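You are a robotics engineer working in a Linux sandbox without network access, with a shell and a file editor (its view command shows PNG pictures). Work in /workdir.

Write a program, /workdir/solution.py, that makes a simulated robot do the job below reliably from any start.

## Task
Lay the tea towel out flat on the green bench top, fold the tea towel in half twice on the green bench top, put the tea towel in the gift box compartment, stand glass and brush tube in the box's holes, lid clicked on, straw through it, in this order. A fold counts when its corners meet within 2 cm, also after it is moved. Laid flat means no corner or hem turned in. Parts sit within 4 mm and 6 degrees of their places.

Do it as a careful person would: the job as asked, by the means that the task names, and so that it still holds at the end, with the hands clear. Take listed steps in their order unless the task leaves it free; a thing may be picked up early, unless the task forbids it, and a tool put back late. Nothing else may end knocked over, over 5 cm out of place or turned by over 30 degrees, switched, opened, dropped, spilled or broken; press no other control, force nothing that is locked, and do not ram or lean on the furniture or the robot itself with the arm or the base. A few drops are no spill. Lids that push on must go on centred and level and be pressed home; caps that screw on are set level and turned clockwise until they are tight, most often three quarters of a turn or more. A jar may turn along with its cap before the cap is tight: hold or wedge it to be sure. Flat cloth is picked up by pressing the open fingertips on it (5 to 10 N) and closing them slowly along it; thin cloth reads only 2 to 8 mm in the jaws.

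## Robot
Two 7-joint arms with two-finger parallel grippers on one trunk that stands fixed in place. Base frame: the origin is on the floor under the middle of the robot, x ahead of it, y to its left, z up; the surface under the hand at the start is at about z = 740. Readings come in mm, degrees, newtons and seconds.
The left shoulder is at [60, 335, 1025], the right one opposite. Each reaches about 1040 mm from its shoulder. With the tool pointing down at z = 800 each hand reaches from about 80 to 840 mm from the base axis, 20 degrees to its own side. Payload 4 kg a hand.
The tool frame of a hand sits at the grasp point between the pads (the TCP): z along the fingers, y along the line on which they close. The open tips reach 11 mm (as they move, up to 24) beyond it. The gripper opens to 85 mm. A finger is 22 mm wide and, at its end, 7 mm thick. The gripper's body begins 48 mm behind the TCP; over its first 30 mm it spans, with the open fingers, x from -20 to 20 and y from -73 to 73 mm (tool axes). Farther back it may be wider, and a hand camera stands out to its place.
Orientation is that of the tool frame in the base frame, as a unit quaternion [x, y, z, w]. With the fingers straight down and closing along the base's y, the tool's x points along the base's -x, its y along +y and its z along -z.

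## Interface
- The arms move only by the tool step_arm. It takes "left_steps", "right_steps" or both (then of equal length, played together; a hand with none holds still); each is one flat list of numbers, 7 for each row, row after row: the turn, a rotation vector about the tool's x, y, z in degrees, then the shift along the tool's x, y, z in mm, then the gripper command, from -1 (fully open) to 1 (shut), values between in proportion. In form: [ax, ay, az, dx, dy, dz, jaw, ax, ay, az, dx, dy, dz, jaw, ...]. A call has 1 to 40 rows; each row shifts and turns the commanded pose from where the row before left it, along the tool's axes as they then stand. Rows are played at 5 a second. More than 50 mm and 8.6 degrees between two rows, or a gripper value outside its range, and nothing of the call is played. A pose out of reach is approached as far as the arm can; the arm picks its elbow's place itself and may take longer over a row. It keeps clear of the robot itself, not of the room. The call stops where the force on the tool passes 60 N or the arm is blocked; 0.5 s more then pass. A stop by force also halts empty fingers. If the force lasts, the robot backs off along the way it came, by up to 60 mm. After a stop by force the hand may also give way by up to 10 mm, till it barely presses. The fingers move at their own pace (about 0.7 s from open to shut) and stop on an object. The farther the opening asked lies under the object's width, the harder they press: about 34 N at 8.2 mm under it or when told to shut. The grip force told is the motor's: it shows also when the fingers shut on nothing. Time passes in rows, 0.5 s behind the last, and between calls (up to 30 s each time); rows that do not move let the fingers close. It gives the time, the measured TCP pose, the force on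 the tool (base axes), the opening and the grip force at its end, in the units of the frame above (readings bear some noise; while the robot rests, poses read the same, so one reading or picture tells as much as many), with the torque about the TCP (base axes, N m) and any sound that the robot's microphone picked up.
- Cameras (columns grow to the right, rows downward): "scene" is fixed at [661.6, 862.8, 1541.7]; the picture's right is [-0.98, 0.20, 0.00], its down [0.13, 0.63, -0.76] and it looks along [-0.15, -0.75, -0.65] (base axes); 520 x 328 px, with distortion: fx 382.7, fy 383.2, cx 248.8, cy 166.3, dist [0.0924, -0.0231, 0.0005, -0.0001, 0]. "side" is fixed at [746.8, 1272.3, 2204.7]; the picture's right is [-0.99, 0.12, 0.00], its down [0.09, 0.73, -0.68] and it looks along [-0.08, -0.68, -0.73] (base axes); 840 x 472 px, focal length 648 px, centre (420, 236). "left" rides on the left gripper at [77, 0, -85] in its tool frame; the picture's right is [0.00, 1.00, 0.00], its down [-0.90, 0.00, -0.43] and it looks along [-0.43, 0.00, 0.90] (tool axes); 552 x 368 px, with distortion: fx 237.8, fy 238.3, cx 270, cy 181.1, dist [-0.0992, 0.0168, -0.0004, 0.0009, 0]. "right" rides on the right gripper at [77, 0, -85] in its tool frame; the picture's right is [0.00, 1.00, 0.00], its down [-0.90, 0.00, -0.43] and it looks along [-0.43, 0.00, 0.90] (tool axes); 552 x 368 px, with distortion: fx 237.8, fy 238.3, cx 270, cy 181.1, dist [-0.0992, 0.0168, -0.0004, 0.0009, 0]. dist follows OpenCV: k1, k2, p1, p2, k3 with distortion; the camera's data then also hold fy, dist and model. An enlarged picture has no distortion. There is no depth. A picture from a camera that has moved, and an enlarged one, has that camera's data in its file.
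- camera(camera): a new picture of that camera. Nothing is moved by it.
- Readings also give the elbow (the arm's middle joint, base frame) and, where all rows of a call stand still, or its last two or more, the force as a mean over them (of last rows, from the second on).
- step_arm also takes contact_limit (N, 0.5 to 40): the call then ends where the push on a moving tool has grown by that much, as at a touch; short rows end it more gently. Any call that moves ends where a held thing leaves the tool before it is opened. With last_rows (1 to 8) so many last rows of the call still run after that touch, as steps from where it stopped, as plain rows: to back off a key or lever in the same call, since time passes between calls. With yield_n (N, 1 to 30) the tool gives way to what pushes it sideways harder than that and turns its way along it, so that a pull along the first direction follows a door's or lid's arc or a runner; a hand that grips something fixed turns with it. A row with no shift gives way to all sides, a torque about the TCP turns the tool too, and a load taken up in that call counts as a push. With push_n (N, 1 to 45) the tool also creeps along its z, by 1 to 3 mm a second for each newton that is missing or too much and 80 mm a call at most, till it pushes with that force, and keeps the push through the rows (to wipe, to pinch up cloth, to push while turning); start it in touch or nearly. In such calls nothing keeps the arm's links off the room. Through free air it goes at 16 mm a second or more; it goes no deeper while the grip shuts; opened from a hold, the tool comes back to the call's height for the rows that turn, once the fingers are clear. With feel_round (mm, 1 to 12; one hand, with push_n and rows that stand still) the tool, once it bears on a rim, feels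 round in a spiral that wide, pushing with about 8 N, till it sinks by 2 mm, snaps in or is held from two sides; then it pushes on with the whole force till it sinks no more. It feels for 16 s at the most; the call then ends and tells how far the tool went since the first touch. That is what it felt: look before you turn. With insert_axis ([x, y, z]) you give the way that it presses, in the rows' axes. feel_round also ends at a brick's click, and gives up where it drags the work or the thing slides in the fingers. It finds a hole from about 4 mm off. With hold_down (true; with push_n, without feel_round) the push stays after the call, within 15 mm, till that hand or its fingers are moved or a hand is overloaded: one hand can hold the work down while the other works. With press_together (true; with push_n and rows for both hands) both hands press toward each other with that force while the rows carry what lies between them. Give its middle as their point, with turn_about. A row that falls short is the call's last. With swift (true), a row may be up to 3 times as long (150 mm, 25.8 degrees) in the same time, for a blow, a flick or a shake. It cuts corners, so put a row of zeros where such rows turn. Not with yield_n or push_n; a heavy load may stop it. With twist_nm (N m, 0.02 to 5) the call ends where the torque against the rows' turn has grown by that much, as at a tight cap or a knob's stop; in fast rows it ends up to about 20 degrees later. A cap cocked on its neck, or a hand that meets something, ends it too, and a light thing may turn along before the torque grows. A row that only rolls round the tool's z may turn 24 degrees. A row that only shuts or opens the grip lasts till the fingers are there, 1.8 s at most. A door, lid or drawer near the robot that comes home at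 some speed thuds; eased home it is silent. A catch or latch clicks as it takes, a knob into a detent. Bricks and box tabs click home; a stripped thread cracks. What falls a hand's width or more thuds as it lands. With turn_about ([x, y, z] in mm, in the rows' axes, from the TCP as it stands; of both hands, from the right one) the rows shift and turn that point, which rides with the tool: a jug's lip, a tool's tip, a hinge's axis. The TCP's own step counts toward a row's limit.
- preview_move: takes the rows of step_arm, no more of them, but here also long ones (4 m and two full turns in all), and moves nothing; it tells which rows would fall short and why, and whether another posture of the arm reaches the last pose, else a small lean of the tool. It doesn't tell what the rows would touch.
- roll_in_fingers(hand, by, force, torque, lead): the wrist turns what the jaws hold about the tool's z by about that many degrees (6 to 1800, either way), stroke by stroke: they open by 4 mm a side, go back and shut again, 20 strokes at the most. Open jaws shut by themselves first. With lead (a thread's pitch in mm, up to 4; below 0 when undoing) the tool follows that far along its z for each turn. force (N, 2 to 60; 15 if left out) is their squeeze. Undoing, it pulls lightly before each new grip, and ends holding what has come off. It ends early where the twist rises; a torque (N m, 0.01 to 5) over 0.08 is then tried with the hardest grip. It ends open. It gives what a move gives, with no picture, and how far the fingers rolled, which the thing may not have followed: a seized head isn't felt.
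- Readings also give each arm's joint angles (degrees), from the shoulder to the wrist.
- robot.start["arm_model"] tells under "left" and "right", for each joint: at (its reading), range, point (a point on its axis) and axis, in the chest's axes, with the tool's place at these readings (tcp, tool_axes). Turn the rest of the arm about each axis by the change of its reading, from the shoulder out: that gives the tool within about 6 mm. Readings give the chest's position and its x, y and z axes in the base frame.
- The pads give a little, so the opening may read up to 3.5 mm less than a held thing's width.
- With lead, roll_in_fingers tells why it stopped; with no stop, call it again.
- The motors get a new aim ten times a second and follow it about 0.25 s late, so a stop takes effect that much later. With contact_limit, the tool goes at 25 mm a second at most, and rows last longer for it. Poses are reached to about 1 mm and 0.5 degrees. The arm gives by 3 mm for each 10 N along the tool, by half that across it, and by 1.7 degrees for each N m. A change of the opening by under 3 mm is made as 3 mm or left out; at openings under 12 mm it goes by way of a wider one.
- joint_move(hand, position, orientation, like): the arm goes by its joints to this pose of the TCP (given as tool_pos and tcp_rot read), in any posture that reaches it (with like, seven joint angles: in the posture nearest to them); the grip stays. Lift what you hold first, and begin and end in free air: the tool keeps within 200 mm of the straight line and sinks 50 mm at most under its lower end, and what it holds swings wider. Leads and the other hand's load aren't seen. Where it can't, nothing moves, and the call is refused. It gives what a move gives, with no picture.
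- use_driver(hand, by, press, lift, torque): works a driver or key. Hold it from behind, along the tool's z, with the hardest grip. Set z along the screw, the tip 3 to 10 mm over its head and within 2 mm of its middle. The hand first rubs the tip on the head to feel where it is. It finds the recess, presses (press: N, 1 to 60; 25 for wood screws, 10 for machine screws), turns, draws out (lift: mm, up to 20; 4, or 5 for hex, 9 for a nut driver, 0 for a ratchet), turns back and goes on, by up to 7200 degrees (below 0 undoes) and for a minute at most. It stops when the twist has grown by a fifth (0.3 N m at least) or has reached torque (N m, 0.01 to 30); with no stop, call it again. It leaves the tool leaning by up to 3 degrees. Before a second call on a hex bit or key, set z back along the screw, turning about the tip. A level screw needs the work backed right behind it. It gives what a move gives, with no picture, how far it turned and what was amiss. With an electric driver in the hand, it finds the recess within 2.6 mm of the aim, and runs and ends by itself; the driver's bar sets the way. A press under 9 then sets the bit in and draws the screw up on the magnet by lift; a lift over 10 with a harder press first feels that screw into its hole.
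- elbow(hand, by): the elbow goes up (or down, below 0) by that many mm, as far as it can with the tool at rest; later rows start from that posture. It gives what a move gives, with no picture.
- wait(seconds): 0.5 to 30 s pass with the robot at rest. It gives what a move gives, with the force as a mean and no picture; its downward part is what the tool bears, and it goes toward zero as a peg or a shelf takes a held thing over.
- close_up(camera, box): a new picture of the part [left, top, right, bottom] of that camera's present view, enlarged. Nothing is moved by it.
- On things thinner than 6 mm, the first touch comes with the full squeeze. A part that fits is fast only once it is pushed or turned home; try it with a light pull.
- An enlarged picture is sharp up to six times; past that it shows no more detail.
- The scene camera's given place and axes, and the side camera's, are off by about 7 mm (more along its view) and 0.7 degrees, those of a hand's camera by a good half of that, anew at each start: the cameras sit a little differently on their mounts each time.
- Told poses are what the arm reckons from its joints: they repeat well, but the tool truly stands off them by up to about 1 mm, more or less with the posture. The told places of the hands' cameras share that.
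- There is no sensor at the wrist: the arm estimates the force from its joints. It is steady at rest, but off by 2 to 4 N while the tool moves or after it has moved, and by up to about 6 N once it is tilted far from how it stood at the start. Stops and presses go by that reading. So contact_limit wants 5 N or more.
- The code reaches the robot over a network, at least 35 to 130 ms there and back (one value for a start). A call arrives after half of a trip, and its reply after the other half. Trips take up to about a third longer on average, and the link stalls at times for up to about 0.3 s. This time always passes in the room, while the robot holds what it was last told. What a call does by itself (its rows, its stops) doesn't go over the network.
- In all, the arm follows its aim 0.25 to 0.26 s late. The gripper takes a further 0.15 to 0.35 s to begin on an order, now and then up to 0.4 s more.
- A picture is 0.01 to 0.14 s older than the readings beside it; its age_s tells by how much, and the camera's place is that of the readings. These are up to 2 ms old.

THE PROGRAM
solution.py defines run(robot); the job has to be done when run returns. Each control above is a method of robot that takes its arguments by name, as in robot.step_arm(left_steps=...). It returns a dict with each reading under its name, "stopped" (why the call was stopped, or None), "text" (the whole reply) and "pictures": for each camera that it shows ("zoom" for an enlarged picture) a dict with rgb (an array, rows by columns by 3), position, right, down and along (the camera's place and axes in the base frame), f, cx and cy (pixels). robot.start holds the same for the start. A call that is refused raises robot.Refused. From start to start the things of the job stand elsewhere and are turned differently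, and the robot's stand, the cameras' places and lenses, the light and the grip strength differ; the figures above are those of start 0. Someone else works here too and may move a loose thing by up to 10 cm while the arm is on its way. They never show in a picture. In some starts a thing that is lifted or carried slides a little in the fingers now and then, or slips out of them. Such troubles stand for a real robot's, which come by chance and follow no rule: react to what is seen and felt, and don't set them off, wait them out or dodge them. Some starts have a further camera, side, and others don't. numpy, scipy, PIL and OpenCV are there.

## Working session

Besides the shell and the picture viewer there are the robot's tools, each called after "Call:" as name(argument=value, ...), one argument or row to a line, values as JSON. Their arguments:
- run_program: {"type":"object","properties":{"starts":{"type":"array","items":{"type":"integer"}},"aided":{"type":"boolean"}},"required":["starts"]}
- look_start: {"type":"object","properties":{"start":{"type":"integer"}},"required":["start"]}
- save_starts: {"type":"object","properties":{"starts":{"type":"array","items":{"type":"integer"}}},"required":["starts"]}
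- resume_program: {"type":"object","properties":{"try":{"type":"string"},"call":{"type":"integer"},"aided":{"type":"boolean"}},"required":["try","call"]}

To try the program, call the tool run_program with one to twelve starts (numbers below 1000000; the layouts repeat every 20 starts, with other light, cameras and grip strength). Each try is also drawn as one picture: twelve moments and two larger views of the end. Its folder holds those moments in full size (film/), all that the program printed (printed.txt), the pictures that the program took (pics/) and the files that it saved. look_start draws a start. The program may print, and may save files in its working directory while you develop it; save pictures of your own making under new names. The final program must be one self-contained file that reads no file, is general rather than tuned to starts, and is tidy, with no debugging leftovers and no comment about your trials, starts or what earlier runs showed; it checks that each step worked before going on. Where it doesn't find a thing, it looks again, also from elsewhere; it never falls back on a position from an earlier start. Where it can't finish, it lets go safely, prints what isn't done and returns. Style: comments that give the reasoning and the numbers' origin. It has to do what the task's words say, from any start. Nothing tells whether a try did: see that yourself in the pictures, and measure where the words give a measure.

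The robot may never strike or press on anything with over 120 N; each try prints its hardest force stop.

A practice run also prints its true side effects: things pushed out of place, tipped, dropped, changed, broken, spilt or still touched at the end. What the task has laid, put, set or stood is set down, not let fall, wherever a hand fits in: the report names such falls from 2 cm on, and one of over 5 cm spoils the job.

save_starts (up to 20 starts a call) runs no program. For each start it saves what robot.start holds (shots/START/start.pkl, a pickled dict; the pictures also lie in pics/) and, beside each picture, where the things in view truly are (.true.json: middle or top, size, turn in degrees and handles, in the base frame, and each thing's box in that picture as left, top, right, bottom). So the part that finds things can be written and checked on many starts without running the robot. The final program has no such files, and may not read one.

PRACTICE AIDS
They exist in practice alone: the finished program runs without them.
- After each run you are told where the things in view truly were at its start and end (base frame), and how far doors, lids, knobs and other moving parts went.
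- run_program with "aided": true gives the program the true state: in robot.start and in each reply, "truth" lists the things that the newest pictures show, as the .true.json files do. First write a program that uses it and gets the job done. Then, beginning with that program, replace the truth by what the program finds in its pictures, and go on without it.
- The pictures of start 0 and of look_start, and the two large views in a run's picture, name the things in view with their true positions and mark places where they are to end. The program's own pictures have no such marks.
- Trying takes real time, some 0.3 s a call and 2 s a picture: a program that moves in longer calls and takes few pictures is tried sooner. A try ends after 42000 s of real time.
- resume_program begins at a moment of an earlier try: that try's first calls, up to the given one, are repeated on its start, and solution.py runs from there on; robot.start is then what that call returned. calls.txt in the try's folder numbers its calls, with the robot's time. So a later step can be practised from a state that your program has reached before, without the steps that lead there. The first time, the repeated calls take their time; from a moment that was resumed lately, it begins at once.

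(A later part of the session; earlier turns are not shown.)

```bash
cd /workdir && ls && ls f && wc -l f/*.py && python3 dev/strip.py /tmp/final.py
```

```text
__pycache__
dev
f
f022
f023
f027
f028
f029
f038
f039
f043
pics
runs
shots
solution.py
start0
v
a_head.py
b_picture.py
build.sh
c_arms.py
d_eyes.py
e_scene.py
f_towel.py
g_cloth.py
g_steps.py
h_rigid.py
i_job.py
t_exp2.py
t_lay.py
t_res.py
t_rigid.py
t_run.py
    57 f/a_head.py
    85 f/b_picture.py
   180 f/c_arms.py
   180 f/d_eyes.py
    63 f/e_scene.py
   119 f/f_towel.py
   226 f/g_cloth.py
   454 f/g_steps.py
   277 f/h_rigid.py
    48 f/i_job.py
    27 f/t_exp2.py
     6 f/t_lay.py
    78 f/t_res.py
     8 f/t_rigid.py
     5 f/t_run.py
  1813 total
undefined set()
unused ['_', '__init__', 'run']
unused attrs set()
blobs undefined set() unused {'count'}
corner_patch undefined set() unused {'labels'}
fold_once undefined set() unused {'more'}
1595 lines; longest 144
```

```bash
cd /workdir && cat /tmp/final.py | sed -n 1,700p
```

```text
"""Pack a gift box: flatten and twice fold a tea towel, then stand glass, brush tube, lid and straw."""
import re
from collections import namedtuple

import cv2
import numpy as np
from scipy.optimize import least_squares
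from scipy.spatial.transform import Rotation

BENCH = 740.0
SHOULDER = {'left': np.array([60., 335., 1025.]), 'right': np.array([60., -335., 1025.])}
HANDS = ('left', 'right')
KEEP = np.nan  # in an aim: leave this value as it is


class Failed(Exception):
    """A step did not work."""


# ---------------------------------------------------------------- plane geometry

def unit(v):
    v = np.asarray(v, float)
    return v / (np.linalg.norm(v) + 1e-9)


def length(v):
    return float(np.linalg.norm(v))


def toward(angle):
    """Unit vector(s) of a heading in degrees."""
    return np.stack([np.cos(np.radians(angle)), np.sin(np.radians(angle))], -1)


def heading(v):
    return float(np.degrees(np.arctan2(v[1], v[0])))


def left_of(v):
    return np.array([-v[1], v[0]])


def turned(v, angle):
    c, s = toward(angle)
    return np.array([c * v[0] - s * v[1], s * v[0] + c * v[1]])


def nearest(angle, to, period=360):
    """The angle, changed by whole periods so that it comes nearest to another."""
    return to + (angle - to + period / 2) % period - period / 2


# ---------------------------------------------------------------- pictures

class Picture:
    """One camera picture with its geometry. mount is the camera's shift (mm) and turn (degrees)
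    against its told place, in its own axes."""

    def __init__(self, data, mount=np.zeros(6), gain=np.ones(3)):
        self.data = data
        self.rgb = data['rgb'].astype(np.float32) * np.float32(gain) if 'rgb' in data else None
        told = np.array([data['right'], data['down'], data['along']], float)
        self.position = np.array(data['position'], float) + mount[:3] @ told
        self.axes = Rotation.from_rotvec(mount[3:], degrees=True).as_matrix() @ told
        self.focal = np.array([data['f'], data.get('fy', data['f'])])
        self.centre = np.array([data['cx'], data['cy']])
        self.dist = np.array(data.get('dist', np.zeros(5)), float)

    def _bend(self, q):
        k1, k2, p1, p2, _ = self.dist
        x, y = q[..., 0], q[..., 1]
        r2 = x * x + y * y
        g = 1 + k1 * r2 + k2 * r2 * r2
        return np.stack([x * g + 2 * p1 * x * y + p2 * (r2 + 2 * x * x),
                         y * g + p1 * (r2 + 2 * y * y) + 2 * p2 * x * y], -1)

    def pixel(self, xy, z):
        """Where points at height z show; points behind or far beside the view land off the picture."""
        xy = np.asarray(xy, float)
        d = (np.concatenate([xy, np.broadcast_to(z, xy.shape[:-1])[..., None]], -1) - self.position) @ self.axes.T
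        q = np.clip(d[..., :2] / np.maximum(d[..., 2:], 1e-3), -3, 3)
        return self.centre + self.focal * self._bend(q)

    def place(self, pixel, z):
        """The points at height z that show at these pixels."""
        seen = (np.asarray(pixel, float) - self.centre) / self.focal
        q = seen
        for _ in range(8):
            q = q + seen - self._bend(q)
        ray = q @ self.axes[:2] + self.axes[2]
        return self.position[:2] + ray[..., :2] * ((z - self.position[2]) / ray[..., 2:])

    def colour(self, xy, z):
        """Colours on a 2D array of points at height z; NaN outside the picture."""
        uv = (self.pixel(xy, z) - 0.5).astype(np.float32)
        return cv2.remap(self.rgb, uv[..., 0], uv[..., 1], cv2.INTER_LINEAR, borderValue=(np.nan,) * 3)

    def circle(self, near, z, radius, search, line=0.0):
        """Finds a level circle within search mm of near: an edge, or a dark line that many mm wide.
        Gives its centre, the share of its round that was seen, its radius and the points seen."""
        step = max(0.25, (self.position[2] - z) / self.focal[0] / 2)
        smooth = max(2 * step, 0.6)

        def strength(centres, radii, angles):
            rays = toward(angles)[:, None, :]
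            at = lambda more: self.colour((centres[:, None, None, :] + rays * (radii + more)[:, None])
                                          .reshape(len(centres), -1, 2), z)
            if line:
                inside = (at(-line / 3) + at(0) + at(line / 3)) / 3
                s = (np.minimum(at(-line - smooth / 2), at(line + smooth / 2)) - inside).mean(-1)
            else:
                s = np.linalg.norm(at(smooth) - at(-smooth), axis=-1)
            return np.nan_to_num(s).clip(0).reshape(len(centres), len(angles), len(radii))

        # The votes saturate, so that a whole faint circle beats a part of a strong one.
        span = np.arange(-search, search + 0.01, smooth)
        grid = np.stack(np.meshgrid(span, span), -1).reshape(-1, 2)[:32000] + near
        votes = np.tanh(strength(grid, np.array([radius]), np.arange(0, 360, 10.)) / 25).mean((1, 2))
        centre, size = grid[np.argmax(votes)], radius
        angles = np.arange(0, 360, 5.)
        for band in (2.5 * smooth, 2 * smooth):
            radii = size + np.linspace(-band, band, 21)
            s = strength(centre[None], radii, angles)[0]
            top = s.argmax(1)
            good = (s.max(1) > 10) & (top > 0) & (top < 20)
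            if good.sum() < 15:
                return centre, 0.0, size, None
            weight = (s - 0.7 * s.max(1, keepdims=True)).clip(0) * (abs(np.arange(21) - top[:, None]) < 6) + 1e-9
            points = (centre + toward(angles) * (weight @ radii / weight.sum(1))[:, None])[good]
            miss = lambda p: np.linalg.norm(points - p[:2], axis=1) - p[2]
            fit = least_squares(lambda p: np.r_[miss(p), 0.5 * (p[2] - radius)], [*centre, size],
                                loss='cauchy', f_scale=0.3 * smooth).x
            centre, size = fit[:2], fit[2]
        on = abs(miss(fit)) < 0.8 * smooth
        return centre, on.sum() / len(angles), size, points[on]


# ---------------------------------------------------------------- arms
# An aim is [x, y, z, yaw, lean x, lean y, opening]: the TCP, the hand's turn about the vertical
# (its camera then lies toward yaw + 180), the way and angle by which the fingers point off the
# vertical, and the opening. Yaws do not wrap: the left wrist turns through about 60..330 degrees,
# the right one through -330..-60.

CAMERA = np.array([77., 0., -85.])  # in the tool frame
CAMERA_TILT = 25.5  # a hand leaned by this much toward its camera's side looks straight down
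WRIST_BACK = 309.5  # from the TCP to the wrist's centre, by the arm model
WRIST_REACH = 710.0  # shoulder to wrist: 735 with the elbow straight, less a reserve


def orientation(yaw, lean_x=0., lean_y=0.):
    return (Rotation.from_rotvec([lean_y, -lean_x, 0], degrees=True)
            * Rotation.from_euler('z', yaw, degrees=True) * Rotation.from_quat([0, 1, 0, 0]))


def finger_axis(lean):
    angle = np.radians(np.linalg.norm(lean, axis=-1, keepdims=True))
    return np.concatenate([np.radians(lean) * np.sinc(angle / np.pi), -np.cos(angle)], -1)


def tip_length(opening):
    """How far the fingertips reach beyond the TCP: 24 shut and 11 open, as they swing on 57 mm links."""
    return 24 - 57.15 + np.sqrt(57.15 ** 2 - (opening / 2 - 5.5) ** 2)


def lean_to_reach(hand, point, lean=(0., 0.), way=None, reach=WRIST_REACH):
    """The lean, increased along way (away from the shoulder if None) until the point is in reach."""
    way = unit(np.asarray(point[:2]) - SHOULDER[hand][:2] if way is None else way)
    leans = np.asarray(lean) + np.arange(0, 60, 0.5)[:, None] * way
    needs = np.linalg.norm(point - WRIST_BACK * finger_axis(leans) - SHOULDER[hand], axis=1)
    return leans[int(np.argmin(np.maximum(needs, reach)))]


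def raised(hand, aim, z):
    point = np.r_[aim[:2], max(aim[2], z)]
    return np.r_[point, aim[3], lean_to_reach(hand, point, aim[4:6], reach=715), aim[6]]


def view_aim(xy, z, yaw, tilt=CAMERA_TILT, opening=85.):
    """The aim that puts the hand's camera at xy, z."""
    lean = -tilt * toward(yaw)
    return np.array([*(np.array([*xy, z]) - orientation(yaw, *lean).apply(CAMERA)), yaw, *lean, opening])


class Arms:
    """Plays paths of aims as rows of step_arm."""

    def __init__(self, robot):
        self.robot, self.state = robot, robot.start
        self.aim, self.heard, self.lost_at = {}, '', None
        for hand in HANDS:
            # The last joint's angle, counted from the forearm's heading, tells on which turn the yaw is.
            roll = (180 - self.state[hand + '_joint angles'][6]) * (1 if hand == 'left' else -1)
            yaw = heading(self.position(hand) - self.state[hand + '_elbow']) + roll
            self.aim[hand] = np.array([0, 0, 0, yaw, 0, 0, self.opening(hand)], float)
            self._aim_as_measured(hand)

    def position(self, hand):
        return np.array(self.state[hand + '_tool_pos'], float)

    def rotation(self, hand):
        return Rotation.from_quat(self.state[hand + '_tcp_rot'])

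    def opening(self, hand):
        return self.state[hand + '_gripper_width']

    def force(self, hand):
        return np.array(self.state[hand + '_wrist_force'], float)

    def tip(self, hand):
        return self.position(hand) + self.rotation(hand).apply([0, 0, tip_length(self.aim[hand][6])])

    def shifted(self, hand, dx=0., dy=0., dz=0., opening=KEEP):
        return np.array([*(self.aim[hand][:3] + [dx, dy, dz]), *self.aim[hand][3:6], opening])

    def lifted(self, hand, z):
        """The present aim, raised to the height z at least; the hand leans further if the reach asks for it."""
        return raised(hand, self.aim[hand], z)

    def _aim_as_measured(self, hand):
        down = self.rotation(hand).apply([0, 0, 1])
        lean = unit(down[:2]) * np.degrees(np.arccos(min(1, -down[2])))
        yaw = 180 - (orientation(180, *lean).inv() * self.rotation(hand)).as_rotvec(degrees=True)[2]
        self.aim[hand] = np.array([*self.position(hand), nearest(yaw, self.aim[hand][3]), *lean, self.aim[hand][6]])

    def _rows(self, paths, speed):
        """Cuts the paths into rows of at most speed mm and 8 degrees; the hands reach their aims together."""
        rows = {hand: [self.aim[hand]] for hand in paths}
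        for k in range(max(map(len, paths.values()))):
            steps = {hand: np.nan_to_num(path[min(k, len(path) - 1)] - rows[hand][-1]) for hand, path in paths.items()}
            pace = speed[k] if np.ndim(speed) else speed
            # On a leaned hand, changes of yaw and lean partly add up.
            turn = max(np.sqrt(s[3:6] @ s[3:6] + abs(s[3]) * length(s[4:6])) for s in steps.values())
            count = int(np.ceil(max(1, turn / 8, *(length(s[:3]) / pace for s in steps.values())) - 1e-6))
            for hand, step in steps.items():
                start = rows[hand][-1]
                rows[hand] += [start + step * (i + 1) / count for i in range(count)]
        return {hand: aims[1:] for hand, aims in rows.items()}

    def _play(self, rows, **options):
        for hand, aims in rows.items():
            steps = []
            for aim in aims:
                into_tool = orientation(*self.aim[hand][3:6]).inv()
                steps += [*(into_tool * orientation(*aim[3:6])).as_rotvec(degrees=True),
                          *into_tool.apply(aim[:3] - self.aim[hand][:3]), np.clip(1 - aim[6] / 42.5, -1, 1)]
                self.aim[hand] = aim.copy()
            options[hand + '_steps'] = [float(s) for s in steps]
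        self.state = self.robot.step_arm(**options)
        self.heard += str(self.state.get('heard', ''))
        return self.state['stopped']

    def _error(self, hands):
        return max(length(self.position(hand) - self.aim[hand][:3]) for hand in hands)

    def home(self, hand):
        """Brings an empty hand high over the bench, and its arm into the plain posture."""
        side = 1 if hand == 'left' else -1
        self.move(may_stop=True, **{hand: [self.lifted(hand, 950), [480, 335 * side, 1100, 180 * side, 0, 0, KEEP]]})
        try:
            self.state = self.robot.joint_move(hand=hand, position=[480, 335 * side, 1100], like=[0, 25, 0, 80, 0, 75, 0],
                                               orientation=orientation(180).as_quat().tolist())
        except self.robot.Refused:
            return
        self.aim[hand][3] = 180 * side
        self._aim_as_measured(hand)

    def unwind(self, hand):
        """Near the trunk the shoulder or the wrist may swing over into its mirror posture, in which joints
        soon meet their ends. This brings the arm of an empty hand back from there, and tells if it had to."""
        joints = self.state[hand + '_joint angles']
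        mirrored = joints[1] < -25 or max(abs(joints[2]), abs(joints[4])) > 125
        if mirrored:
            self.home(hand)
        return mirrored

    def move(self, speed=45, rest=0, keep=False, may_stop=False, left=None, right=None, **options):
        """Moves through the aims of one hand or both and rests for so many rows. With keep, the next move
        goes on from the commanded pose, which keeps up a press; else from the measured one, which
        takes up the arm's error. Gives the reason of a stop; without may_stop, a stop is a failure."""
        paths = {hand: np.atleast_2d(np.array(path, float))
                 for hand, path in zip(HANDS, (left, right)) if path is not None}
        rows = {hand: aims + aims[-1:] * rest for hand, aims in self._rows(paths, speed).items()}
        stop = None
        while not stop and any(rows.values()):
            part = {hand: aims[:40] for hand, aims in rows.items()}
            stop, done = self._play(part, **options), 40
            if stop:
                row = re.search(r'row (\d+)', stop)
                done = int(row.group(1)) if row else 1
                for hand, aims in part.items():
                    self.aim[hand][[3, 6]] = aims[min(max(done, 1), len(aims)) - 1][[3, 6]]
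                    self._aim_as_measured(hand)
            elif not options and self._error(part) > 14:  # the arm may only be late, as when its elbow swings
                stop = self._play({hand: aims[-1:] * 5 for hand, aims in part.items()})
                keep = keep and self._error(part) < 14
                stop = stop or ('the arm does not reach its aim' if self._error(part) > 25 else None)
            rows = {hand: aims[done:] for hand, aims in rows.items()}
            if stop and 'left the tool' in stop:
                # Also told when cloth merely shifts in the jaws: go on, the callers check their grips.
                stop, self.lost_at = None, self.position('left')[:2]
                if any(rows.values()):
                    rows = self._rows({hand: np.array(aims) for hand, aims in rows.items()}, 49)
        if stop or not (keep or 'contact_limit' in options):
            for hand in paths:
                self._aim_as_measured(hand)
        if stop and not may_stop:
            raise Failed(stop)
        return stop


# ---------------------------------------------------------------- finding things
< truncated lines 313-415 >
... if seen >= (share or thing.share) and abs(radius - thing.radius) < 0.6 + 0.03 * thing.radius:
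            above = picture.position[2]
            return Sight(centre, above - (above - z) * thing.radius / radius, picture.pixel(points, z), seen)
        match[np.linalg.norm(grid - guess, axis=-1) < 6] = 0
    return None


class Eyes:
    """The hand cameras, with their mounts and colour balance as learnt."""

    def __init__(self, arms):
        self.arms = arms
        self.mount = {hand: np.zeros(6) for hand in HANDS}
        self.gain = {hand: np.ones(3) for hand in HANDS}

    def _picture(self, hand, reply):
        data = next(iter(reply['pictures'].values()))
        rgb = data['rgb'][::3, ::3].astype(float)
        bench = rgb[is_green(rgb * self.gain[hand]) & (rgb[..., 1] > 45)]
        if len(bench) > rgb[..., 0].size / 10:
            self.gain[hand] = BENCH_COLOUR / np.median(bench, axis=0)
        return Picture(data, self.mount[hand], self.gain[hand])

    def wide(self, hand='left'):
        return self._picture(hand, self.arms.robot.camera(camera=hand))

    def ahead(self, hand='left'):
        """An enlarged picture of the part of the view that lies clear of the fingers."""
        return self._picture(hand, self.arms.robot.close_up(camera=hand, box=[85, 0, 465, 226]))

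    def close(self, xy, z, half, hand='left'):
        """An enlarged picture that shows about half mm all round a point."""
        rotation = self.arms.rotation(hand)
        c, s = toward(CAMERA_TILT)
        axes = rotation.apply([[0, 1, 0], [-c, 0, -s], [-s, 0, c]])
        x, y, depth = axes @ (np.array([*xy, z]) - self.arms.position(hand) - rotation.apply(CAMERA))
        scale = 238 / max(depth, 30)  # the focal length in pixels, near enough to frame the picture
        size = int(np.clip(half * scale, 46, 183))
        u, v = int(np.clip(276 + x * scale, size, 551 - size)), int(np.clip(184 + y * scale, size, 367 - size))
        return self._picture(hand, self.arms.robot.close_up(camera=hand, box=[u - size, v - size, u + size, v + size]))

    def calibrate(self, hand, tray):
        """A camera sits up to 8 mm off its told place. Three views of the parts in the tray, from
        different sides and heights, agree only with the true mount."""
        things, sights = (LID, TUBE, GLASS), []
        for yaw, height in ((90, 1090), (170, 1120), (250, 1075)):
            self.arms.move(**{hand: view_aim(tray + [20, 0], height, yaw if hand == 'left' else -yaw, tilt=14)})
            picture = self.close(tray, 810, 175, hand)
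            bare = {key: value for key, value in picture.data.items() if key != 'rgb'}
            sights += [(k, bare, sight) for k, thing in enumerate(things)
                       if (sight := find_round(picture, thing, tray, 160, share=0.5))]

        # The mount's roll only turns each picture about the tray, which these views hardly tell; it is left at 0.
        def misses(p):
            return [np.linalg.norm(Picture(bare, np.r_[p[:5], 0]).place(sight.pixels, things[k].z) - p[5 + 2 * k:7 + 2 * k], axis=1)
                    - things[k].radius for k, bare, sight in sights]

        first = {k: sight.xy for k, _, sight in sights}
        while len(sights) >= 6:
            # The priors are the stated spreads (4 mm, 0.4 degrees) against 0.5 mm for an edge point.
            fit = least_squares(lambda p: np.concatenate([p[:3] / 4, p[3:5] / 0.4, *misses(p)]),
                                np.r_[np.zeros(5), np.ravel([first.get(k, tray) for k in range(3)])], loss='soft_l1', f_scale=0.6)
            errors = [np.sqrt(np.mean(miss ** 2)) for miss in misses(fit.x)]
            if max(errors) < 0.8:
                self.mount[hand] = np.r_[fit.x[:5], 0]
                return True
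            del sights[np.argmax(errors)]  # such as one that the picture's border cut
        return False


# ---------------------------------------------------------------- box and tray

# big and small are the holes; axis points from the insert into the compartment.
Box = namedtuple('Box', 'big small axis insert compartment corners')
Tray = namedtuple('Tray', 'centre axis corners')
BOX_RIM = BENCH + 40
PARKED = [400, -430, 1080, -150, 0, 0, 85]  # the right hand, out of the left one's way and view
LOOKOUTS = ((520, 80), (480, -100), (600, 200))


def corners_of(centre, axis, long, wide):
    return np.array([centre + a * long / 2 * axis + b * wide / 2 * left_of(axis) for a in (-1, 1) for b in (-1, 1)])


def box_in(eyes, picture, hand):
    """The box, told by its brown insert (280 x 70) and the two holes in it, 80 mm apart; or None."""
    grid = square(np.array([560., 50.]), 480, 2)
    for points in blobs(is_brown(picture.colour(grid, BIG_HOLE.z)), grid):
        middle, along, long, wide = rectangle(points)
        if not (200 < long < 320 and 45 < wide < 110):
            continue
        closer = eyes.close(middle, BIG_HOLE.z, 165, hand)
        big = find_round(closer, BIG_HOLE, middle, 130)
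        small = big and find_round(closer, SMALL_HOLE, big.xy + 80 * np.sign((middle - big.xy) @ along) * along, 20)
        if small:
            along = unit(small.xy - big.xy)
            insert = small.xy + 15.5 * along
            sides = [picture.colour(square(insert + 100 * sign * left_of(along), 30, 3), BENCH + 10) for sign in (1, -1)]
            axis = left_of(along) * (1 if is_white(sides[0]).mean() > is_white(sides[1]).mean() else -1)
            # The box is 300 x 290; its middle lies 109 mm and the compartment's 145 mm from the holes' line.
            return Box(big.xy, small.xy, axis, insert, insert + 145 * axis, corners_of(insert + 109 * axis, axis, 300, 290))
    return None


def tray_in(picture):
    """The blue tray (280 x 95), its axis pointing away from the lid's end, else to the right; or None."""
    grid = square(np.array([500., 0.]), 400, 2)
    blue = cv2.morphologyEx(is_blue(picture.colour(grid, BENCH + 10)).astype(np.uint8), cv2.MORPH_CLOSE, np.ones((9, 9)))
    for points in blobs(blue, grid):
        centre, axis, long, wide = rectangle(points)
        if 240 < long < 330 and 75 < wide < 130:
            lid = [is_orange(picture.colour(square(centre + s * 100 * axis, 20, 2), LID.z)).mean() for s in (1, -1)]
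            axis = axis * (np.sign(lid[1] - lid[0]) if max(lid) > 0.3 else -np.sign(axis[1]))
            return Tray(centre, axis, corners_of(centre, axis, 280, 95))
    return None


def survey(arms, eyes, hand='left'):
    """Finds box and tray from high above, from further places if need be."""
    box = tray = None
    for place in LOOKOUTS:
        arms.unwind(hand)
        arms.move(**{'right': PARKED, hand: view_aim(place, 1280, 165 if hand == 'left' else -195)})
        picture = eyes.wide(hand)
        box, tray = box or box_in(eyes, picture, hand), tray or tray_in(picture)
        if box and tray:
            return box, tray
    raise Failed('the %s was not found' % ('tray' if box else 'gift box'))


# ---------------------------------------------------------------- seeing the towel
# The towel is white with red stripes, a double one along each long hem and a single one along each
# short hem. Its size is as measured when it lies flat.

LONG, SHORT = 435., 290.
CLOTH_TOP = BENCH + 3


def is_cloth(rgb):
    return (ratios(rgb)[0] > 0.87) & (rgb[..., 0] > 85)


def is_red(rgb):
    r, b, _ = ratios(rgb)
    return (r > 1.4) & (b > 0.8)


def bench_edge(picture):
    """The x of the bench's near edge to the left of the robot, where dark floor turns into green; or None."""
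    grid = square(np.array([270., 660.]), 130, 0.5)[::-1]
    colours = picture.colour(grid, BENCH)
    green = is_green(colours) & (colours[..., 1] > 0.75 * BENCH_COLOUR[1])
    floor = ~green & (colours[..., 0] < 90)
    steps = cv2.blur(green.astype(np.float32), (1, 21), anchor=(0, 0)) * cv2.blur(floor.astype(np.float32), (1, 21), anchor=(0, 20))
    found = grid[steps.argmax(0), 0, 0][steps.max(0) > 0.7]
    return float(np.median(found)) if len(found) > 60 else None


class Towel:
    """The towel as one picture shows it: the bright patch with the most red in it, laid on a grid."""
    STEP = 1.5

    def __init__(self, picture, centre, nearest_x, box=None, z=CLOTH_TOP):
        self.eye, self.grid = picture.position, square(np.asarray(centre, float), 390, self.STEP)
        colours = picture.colour(self.grid, z)
        bright = (is_cloth(colours) & (self.grid[..., 0] > nearest_x)).astype(np.uint8)
        if box:  # as white as the towel: blot out its foot and its rim
            both = np.vstack([box.corners, picture.place(picture.pixel(box.corners, BOX_RIM), z)])
            hull = cv2.convexHull(np.int32(self._index(both)[:, ::-1]))
            cv2.polylines(cv2.fillConvexPoly(bright, hull, 0), [hull], True, 0, 12)
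        bright = cv2.morphologyEx(bright, cv2.MORPH_CLOSE, np.ones((3, 3)))
        count, labels = cv2.connectedComponents(bright)
        reds = np.bincount(labels[is_red(colours)], minlength=count + 1)[1:]
        self.seen = reds.max() * self.STEP ** 2 > 300
        if not self.seen:
            return
        border = max(cv2.findContours((labels == 1 + reds.argmax()).astype(np.uint8), cv2.RETR_EXTERNAL,
                                      cv2.CHAIN_APPROX_NONE)[0], key=len)
        self.cloth = cv2.fillPoly(np.zeros_like(bright), [border], 1) > 0
        self.white = self.cloth & (colours[..., 1] > 0.72 * np.nanmedian(colours[self.cloth][:, 1])) & (ratios(colours)[0] < 1.15)
        self.red = self.cloth & is_red(colours)
        self.outline = self.grid[border[:, 0, 1], border[:, 0, 0]]
        self.whole = not np.isnan(colours[cv2.dilate(self.cloth.astype(np.uint8), np.ones((7, 7))) > 0]).any()
        self.area = self.cloth.sum() * self.STEP ** 2
        self.centre, self.axis, self.long, self.wide = rectangle(self.outline)

    def _index(self, points):
        return np.round((self.grid[0, 0] - points) / self.STEP).astype(int)

    def _cloth_round(self, point, radius):
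        points = self.grid[self.cloth]
        return points[np.linalg.norm(points - point, axis=1) < radius]

    def farthest(self, way):
        return self.outline[np.argmax(self.outline @ way)]

    def tongue(self, allowed):
        """The allowed point of the outline that is most likely a free corner: a sharp one, and best
        one at which the stripes cross."""
        disc = np.linalg.norm(square(0, 60, self.STEP), axis=-1) < 60
        share = cv2.filter2D(self.cloth.astype(np.float32), -1, disc / disc.sum(), borderType=cv2.BORDER_CONSTANT)
        blunt, tips = share[tuple(self._index(self.outline).T)] + ~allowed(self.outline), []
        for _ in range(6):
            tip = self.outline[blunt.argmin()]
            tips.append((blunt.min() - 0.1 * (330 < self.corner_patch(tip) < 650), *tip))
            blunt[np.linalg.norm(self.outline - tip, axis=1) < 40] = 2
        return np.array(min(tips)[1:])

    def pointing(self, tip):
        return unit(tip - self._cloth_round(tip, 60).mean(0))

    def corners(self, along):
        """For a rectangular outline whose length lies about along: the corners at its rear end, right and
        left, then those at its front end, left and right."""
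        axis = self.axis * np.sign(self.axis @ along)
        return np.array([self.farthest(a * axis + b * left_of(axis)) for a, b in ((-1, -1), (-1, 1), (1, 1), (1, -1))])

    def measures(self):
        """When it lies open with its length along y: its right, near, left and far sides, and by how much
        the diagonal from its far right corner is longer than the other one."""
        corners = self.corners(np.array([0., 1.]))
        return (np.linalg.norm(corners - np.roll(corners, -1, axis=0), axis=1),
                length(corners[0] - corners[2]) - length(corners[1] - corners[3]))

    def frame(self, along):
        """The corners of the rectangle round it, in the same order."""
        return corners_of(self.centre, self.axis * np.sign(self.axis @ along), self.long, self.wide)[[0, 1, 3, 2]]

    def jut(self, middle, out, aside):
        """When it lies open round middle: how far the corner toward out (along its length) and aside seems
        to stand out beyond its two hems, summed over both."""
        a, b = (self.outline - middle) @ out, (self.outline - middle) @ aside
        return (a + b).max() - a[(a > 150) & (abs(b) < 90)].mean() - b[(b > 90) & (abs(a - 110) < 50)].mean()

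    def stripes_slant(self, angle):
        """From -1 to 1: how far the stripes, which cross at right angles, are turned to the left of a heading."""
        along_x, along_y = np.gradient(cv2.GaussianBlur(self.red.astype(np.float32), (0, 0), 1.2))
        return np.average(np.sin(4 * (np.arctan2(along_y, along_x) - np.radians(angle))), weights=np.hypot(along_x, along_y))

    def corner_patch(self, corner):
        """The area of the white patch that the stripes cut off at a corner. It shrinks if the corner is
        turned in, and it is lost if the stripes do not cross there."""
        _, labels, stats, middles = cv2.connectedComponentsWithStats(self.white.astype(np.uint8), connectivity=4)
        areas = stats[:, cv2.CC_STAT_AREA] * self.STEP ** 2
        near = np.linalg.norm(middles[:, ::-1] - self._index(corner), axis=1) * self.STEP < 22
        return float(max(areas[near & (areas < 900)], default=0))


# ---------------------------------------------------------------- handling cloth

X, Y = np.array([1., 0.]), np.array([0., 1.])


def tip_aim(hand, xy, height, yaw, opening=0., lean=(0., 0.), way=None, reach=WRIST_REACH):
    """The aim that puts the fingertips' lowest edge at xy, height over the bench. The hand leans further
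    along way if the reach asks for it."""
    lean = lean_to_reach(hand, np.array([*xy, BENCH + 24 + height]), lean, way, reach)
    tip = np.array([*xy, BENCH + height + 9 * np.sin(np.radians(length(lean)))])
    return np.array([*(tip - tip_length(opening) * finger_axis(lean)), yaw, *lean, opening])


def level_way(hand, xy, yaw):
    """The way in which a hand can lean for reach while both its fingertips stay level."""
    return toward(yaw) * np.sign(toward(yaw) @ (xy - SHOULDER[hand][:2]))


def with_jaw(aim, opening):
    """The gripper lags a row behind the arm, so it is often told the next row's opening."""
    return np.r_[aim[:6], opening]


def between(keys, parts):
    keys = np.array(keys, float)
    return [a + (b - a) * (i + 1) / parts for a, b in zip(keys, keys[1:]) for i in range(parts)]


def hover(arms, aims):
    """Brings hands to these aims from above; if they come from afar, then over the height of the straw."""
    paths = {}
    for hand, aim in aims.items():
        arms.unwind(hand)
        now = arms.aim[hand]
        clear = 950 if length(aim[:2] - now[:2]) > 200 and min(aim[1], now[1]) < 280 else 810
        paths[hand] = [raised(hand, now, clear), raised(hand, aim, clear), aim]
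    arms.move(keep=True, **paths)
```

```bash
cd /workdir && sed -n 312,416p /tmp/final.py; sed -n 700,880p /tmp/final.py
```

```text
# ---------------------------------------------------------------- finding things
# Pictures are balanced so that the bench has this colour; the classes are then told by the ratios
# red/green and blue/green: bench 0.75 and 0.91, insert 1.2 and 0.74, lid 1.42 and 0.68, tray 0.68 and 1.55.

BENCH_COLOUR = np.array([78., 104., 95.])


def ratios(rgb):
    green = np.maximum(rgb[..., 1], 1)
    return rgb[..., 0] / green, rgb[..., 2] / green, green


def is_green(rgb):
    r, b, g = ratios(rgb)
    return (r < 0.86) & (b < 1.15) & (g > 25)


def is_white(rgb):
    r, b, g = ratios(rgb)
    return (abs(r - 1) < 0.12) & (abs(b - 1) < 0.13) & (g > 95)


def is_brown(rgb):
    r, b, g = ratios(rgb)
    return (r > 1.08) & (r < 1.33) & (b < 0.85) & (g > 55)


def is_orange(rgb):
    r, b, g = ratios(rgb)
    return (r > 1.28) & (b < 0.82) & (g > 35)


def is_blue(rgb):
    r, b, g = ratios(rgb)
    return (b > 1.25) & (r < 0.85) & (g > 25)


def is_dark(rgb):
    return np.nan_to_num(rgb.max(-1), nan=255) < 55


def is_dark_line(rgb):
    grey = np.nan_to_num(rgb.mean(-1), nan=80)
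    return np.tanh(cv2.morphologyEx(grey, cv2.MORPH_BLACKHAT, np.ones((9, 9))) / 25)


def square(centre, half, step):
    """A 2D array of points round centre; rows run along -x and columns along -y, as seen from above."""
    span = np.arange(half, -half - 0.01, -step)
    return np.stack(np.meshgrid(span, span, indexing='ij'), -1) + centre


def blobs(mask, grid):
    """The points of each connected patch, the largest first."""
    count, labels, stats, _ = cv2.connectedComponentsWithStats(mask.astype(np.uint8))
    return [grid[labels == i] for i in 1 + np.argsort(-stats[1:, cv2.CC_STAT_AREA])[:8]]


def rectangle(points):
    """Centre, long axis, length and width of the smallest rectangle round the points."""
    centre, (a, b), angle = cv2.minAreaRect(points.astype(np.float32))
    return np.array(centre), toward(angle if a >= b else angle + 90), max(a, b), min(a, b)


def gap(points, corners):
    """How far each point lies outside the rectangle with these corners."""
    centre, axis, long, wide = rectangle(corners)
    return np.linalg.norm(np.maximum(abs((points - centre) @ np.c_[axis, left_of(axis)]) - [long / 2, wide / 2], 0), axis=1)


# A round feature: its height and radius (as triangulated from the hand cameras), the width of its
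# line if it shows as one, its colour class, the radii between which that class holds and fails, and
# the share of its edge that must show. That is low for the glass, whose rim is faint before dark
# things, and for the lid, whose colour is close to the insert's.
Round = namedtuple('Round', 'name z radius line colour holds fails share')
BIG_HOLE = Round("the glass's hole", 770, 29.5, 0, is_brown, (31, 34), (0, 18), 0.5)
SMALL_HOLE = Round("the tube's hole", 770, 11.5, 0, is_brown, (13, 20), (0, 10), 0.5)
GLASS = Round('the glass', 857, 25.45, 1.8, is_dark_line, (24.6, 26), (20, 23), 0.33)
TUBE = Round('the brush tube', 857, 10.5, 0, is_white, (0, 9), (13, 18), 0.62)
LID = Round('the lid', 762, 27.5, 0, is_orange, (8, 25), (30, 35), 0.3)
STRAW = Round('the straw', 900, 3.15, 0, is_dark, (0, 2.4), (3.4, 6), 0.75)

Sight = namedtuple('Sight', 'xy z pixels share')


def find_round(picture, thing, near, search, z=None, share=None):
    """Looks for a round feature within search mm of near, first by its colours and then by its edge.
    Gives its centre at the expected height, and the height that its apparent size tells; or None.
    For other views than from close above, another share than the feature's own may be asked for."""
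    z = thing.z if z is None else z
    step = float(np.clip(thing.radius / 8, 0.4, 0.6 if thing.line else 1.5))
    outer = max(thing.holds[1], thing.fails[1])
    grid = square(near, search + outer, step)
    radii = np.linalg.norm(square(0, step * np.ceil(outer / step), step), axis=-1)
    holds, fails = [(radii >= low) & (radii <= high) for low, high in (thing.holds, thing.fails)]
    match = cv2.filter2D(thing.colour(picture.colour(grid, z)).astype(np.float32), -1,
                         holds / holds.sum() - fails / fails.sum(), borderType=cv2.BORDER_CONSTANT)
    match[np.linalg.norm(grid - near, axis=-1) > search] = 0
    for _ in range(3):
        guess = grid.reshape(-1, 2)[match.argmax()]
        if match.max() < 0.15:
            break
        centre, seen, radius, points = picture.circle(guess, z, thing.radius, min(5, thing.radius * 0.6), thing.line)
        if seen >= (share or thing.share) and abs(radius - thing.radius) < 0.6 + 0.03 * thing.radius:
            above = picture.position[2]


def holds(arms, hand):
    """Two layers read 2 to 3 mm in the jaws and four about 5; empty jaws read under 0.7."""
    return arms.aim[hand][6] == 0 and 0.9 < arms.opening(hand) < 25


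# The middle between the fingertips goes from start to end while they shut from the opening; level
# is the height of what the cloth lies on.
Pinch = namedtuple('Pinch', 'start end yaw opening level', defaults=[0])
PRESS = 2.4  # mm under the bench's top, which gives 5 to 10 N


def tip_pinch(tip, way, yaw, more):
    """Takes a corner that points along way from both its sides."""
    at = tip - (24 + 5 * more) * way
    return Pinch(at, at, yaw, 58 + 8 * more)


def hem_pinch(corner, along, inward, usual_yaw, more):
    """Takes a hem beside its corner. The outer finger starts on the bench and pushes the hem up against
    the inner one, which stays where it is."""
    opening = 52 + 8 * more
    start = corner + 23 * along + (opening / 2 - 6) * inward
    return Pinch(start, start + (opening / 2 - 4) * inward, nearest(heading(along), usual_yaw, 180), opening)


def pinch_aim(hand, spot, opening, height):
    travel, tilt = spot.end - spot.start, np.zeros(2)
    if length(travel):  # the outer finger has to be the lower one; the tilt also adds some reach
        tilt = lean_to_reach(hand, np.array([*spot.end, BENCH + 24]), 2 * unit(travel), travel, 724)
        outward = unit(travel) @ unit(spot.end - SHOULDER[hand][:2]) > 0.7
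        tilt = unit(tilt) * min(length(tilt), 7 if outward else 2)
    at = spot.start + travel * min(1, (spot.opening - opening) / (spot.opening - 4))
    height += spot.level + 0.6 * np.radians(length(tilt)) * max(0, opening / 2 - 9)
    return tip_aim(hand, at, height, spot.yaw, opening, tilt, level_way(hand, spot.start, spot.yaw), 724)


def pinch(arms, spots):
    """Presses the open fingertips on the cloth, shuts them along it and lifts a little. Gives the hands that missed."""
    at = lambda height: {hand: pinch_aim(hand, spot, spot.opening, height) for hand, spot in spots.items()}
    hover(arms, at(55))
    arms.move(speed=30, keep=True, **at(9))
    arms.move(speed=6, keep=True, **at(-PRESS))
    count, paths = int(np.ceil((max(spot.opening for spot in spots.values()) - 14) / 11.5)), {}
    for hand, spot in spots.items():
        openings = [*np.linspace(spot.opening, 14, count + 1), 0, 0]
        path = [with_jaw(pinch_aim(hand, spot, a, -PRESS), b) for a, b in zip(openings, openings[1:])]
        # Rows that stand still would wait for the fingers, so each one shifts a little.
        if length(spot.end - spot.start):
            path[0][:2] += 2 * unit(spot.end - spot.start)
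        else:
            for i in range(count + 1):
                path[i][:2] += (2 if i == 0 else (-1) ** i) * toward(spot.yaw)
        paths[hand] = path + [pinch_aim(hand, spot, 0, height) for height in (2 - PRESS, 3, 13, 25)]
    arms.move(**paths)
    missed = [hand for hand in spots if not holds(arms, hand)]
    if missed:
        arms.move(**{hand: arms.shifted(hand, opening=spots[hand].opening) for hand in missed})
    return missed


def take(arms, spots_for):
    """Pinches at spots_for(0); a hand that misses tries again, with a wider and deeper pinch."""
    todo = list(spots_for(0))
    for more in range(3):
        todo = pinch(arms, {hand: spots_for(more)[hand] for hand in todo})
        if not todo:
            return
    raise Failed('the towel could not be pinched')


def set_down(arms, hand):
    """Lowers the cloth that a hand holds to the bench, opens and rises."""
    xy, aim = arms.tip(hand)[:2], arms.aim[hand]
    slant = abs(arms.rotation(hand).apply([0, 1, 0])[2]) * 17
    at = lambda height, opening: tip_aim(hand, xy, height, aim[3], opening, aim[4:6])
    arms.move(**{hand: [at(15, 0), at(10, 0), with_jaw(at(10, 0), 34), at(11 + slant, 34), at(21 + slant, 34), at(85, 34)]})


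class Line:
    """Both hands as they hold one line of the towel. A pose is x and y of the line's middle, the fingertips'
    height, the heading from the right hand to the left one, their distance, and the angle by which
    the fingers point away from the robot."""

    def __init__(self, arms):
        right, left = arms.tip('right'), arms.tip('left')
        middle, across = (right + left) / 2, (left - right)[:2]
        self.arms, self.span = arms, length(across)
        self.pose = np.array([*middle[:2], middle[2] - BENCH, heading(across), self.span, 0])
        self.yaw = {hand: arms.aim[hand][3] - heading(across) for hand in HANDS}

    def _aim(self, hand, pose, opening=0.):
        xy = pose[:2] + (1 if hand == 'left' else -1) * pose[4] / 2 * toward(pose[3])
        lean = -pose[5] * left_of(toward(pose[3]))
        if hand == 'right':  # close to the trunk its wrist has to keep off the left shoulder
            lean = lean + unit(xy - SHOULDER[hand][:2]) * np.clip((300 - xy[0]) / 4, 0, 25) * np.clip(pose[2] / 120, 0, 1)
        return tip_aim(hand, xy, pose[2], pose[3] + self.yaw[hand], opening, lean, reach=705)

    def go(self, poses, speed, rest=0):
        paths = {hand: [] for hand in HANDS}
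        for pose in poses:
            step = np.nan_to_num(pose - self.pose)
            way = length(step[:3]) + abs(np.radians(step[3])) * self.pose[4] / 2 + abs(step[4]) / 2
            count = int(np.ceil(max(1, way / speed, abs(step[3]) / 7, abs(step[5]) / 7)))
            for hand in HANDS:
                paths[hand] += [self._aim(hand, self.pose + step * (i + 1) / count) for i in range(count)]
            self.pose = self.pose + step
        self.arms.move(speed=49, rest=rest, **paths)
        if not all(holds(self.arms, hand) for hand in HANDS):
            raise Failed('the towel slipped out of the fingers')

    def let_go(self, rows):
        """Each row gives the shift along x, the rise, the opening that the fingers have by then and the one
        they are told."""
        self.arms.move(**{hand: [with_jaw(self._aim(hand, self.pose + [ahead, 0, rise, 0, 0, 0], opening), told)
                                 for ahead, rise, opening, told in rows] for hand in HANDS})


def slide(arms, start, end, height):
    """Presses the open fingertips on the cloth and slides it along the bench from start to end, each
    x, y and yaw. All layers under the fingertips move as one."""
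    at = lambda p, z: tip_aim('left', np.array(p[:2]), z, p[2], 85, way=level_way('left', np.array(p[:2]), p[2]), reach=705)
    hover(arms, {'left': at(start, 60)})
    if arms.unwind('left'):
        hover(arms, {'left': at(start, 60)})
    arms.move(left=at(start, 16), speed=30, keep=True)
    arms.move(left=at(start, height), speed=6, keep=True)
    step = np.subtract(end, start)
    count = int(np.ceil(max(1, length(step[:2]) / 14, abs(step[2]) / 5)))
    arms.move(left=[at(p, height) for p in between([start, end], count)], rest=1, keep=True)
    arms.move(left=[at(end, 14), at(end, 70)], speed=[8, 40])


def stroke(arms, corners):
    """Strokes corners outward with the shut fingertips, just over the cloth, which unrolls a curled one.
    Each comes with its way out and a pull: so far the fingertips first drag the cloth, which draws out a ridge."""
    aims, speeds = [], []
    for corner, out, pull in corners:
        yaw = nearest(heading(out) + 90, 180 + heading(corner - SHOULDER['left'][:2]), 180)
        keys = [(-58, 45, 45), (-58, 10, 25)] + [(-58, -1.5, 6), (pull - 58, -1.5, 11)] * int(pull > 0)
        keys += [(pull - 48, 2.8, 13), (pull + 12, 2.8, 16), (pull + 20, 45, 45)]
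        aims += [tip_aim('left', corner + ahead * out, height, yaw) for ahead, height, _ in keys]
        speeds += [speed for *_, speed in keys]
    hover(arms, {'left': aims[0]})
    arms.move(left=aims, speed=speeds)


def pad_aim(point, yaw, lean, opening):
    """For a leaned hand with one finger under the other: the aim that puts the lower pad's tip at a point."""
    across = orientation(yaw, *lean).apply([0, 1, 0])
    tcp = point - tip_length(opening) * finger_axis(lean) + opening / 2 * across * np.sign(across[2])
    return np.array([*tcp, yaw, *lean, opening])


def clamp(arms, at):
    """Takes cloth that stands out over the bench's edge by its faces, which unlike a pinch leaves its layers
    as they lie. The lower finger comes in well under the cloth, which may droop, rises to at, and the upper one shuts on it."""
    aim = lambda back, rise, opening=80., tilt=57: pad_aim(np.array([at[0] - back, at[1], BENCH + rise]), 270, tilt * X, opening)
    hover(arms, {'left': aim(60, 70, tilt=30)})
    arms.move(left=[aim(65, -5), aim(60, -42)], keep=True)
    arms.move(left=aim(0, -42), speed=14, keep=True)
    arms.move(left=[aim(0, -2, opening) for opening in np.linspace(80, 0, 8)] + [aim(0, rise, 0) for rise in (0, 2, 4)],
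              speed=11, keep=True)
    if not holds(arms, 'left'):
        raise Failed("the towel could not be taken at the bench's edge")


def lead(arms, aims, speed, rest=0):
    """Moves the cloth that the left hand holds."""
    arms.move(left=aims, speed=speed, rest=rest, keep=True)
    if not holds(arms, 'left'):
        raise Failed('the towel slipped out of the fingers')


def unclamp(arms):
    """Opens a little and draws the lower finger out from under the cloth."""
    aim, tip = arms.aim['left'].copy(), arms.tip('left')
    at = lambda back, rise, opening=24: pad_aim(tip + [*(-back * unit(aim[4:6])), rise], aim[3], aim[4:6], opening)
    arms.move(left=[with_jaw(at(0, 2, 0), 24), at(1, 2), at(3, 2), at(10, 3), at(26, 12)], speed=10, keep=True)
    xy, height = arms.tip('left')[:2], arms.tip('left')[2] - BENCH
```

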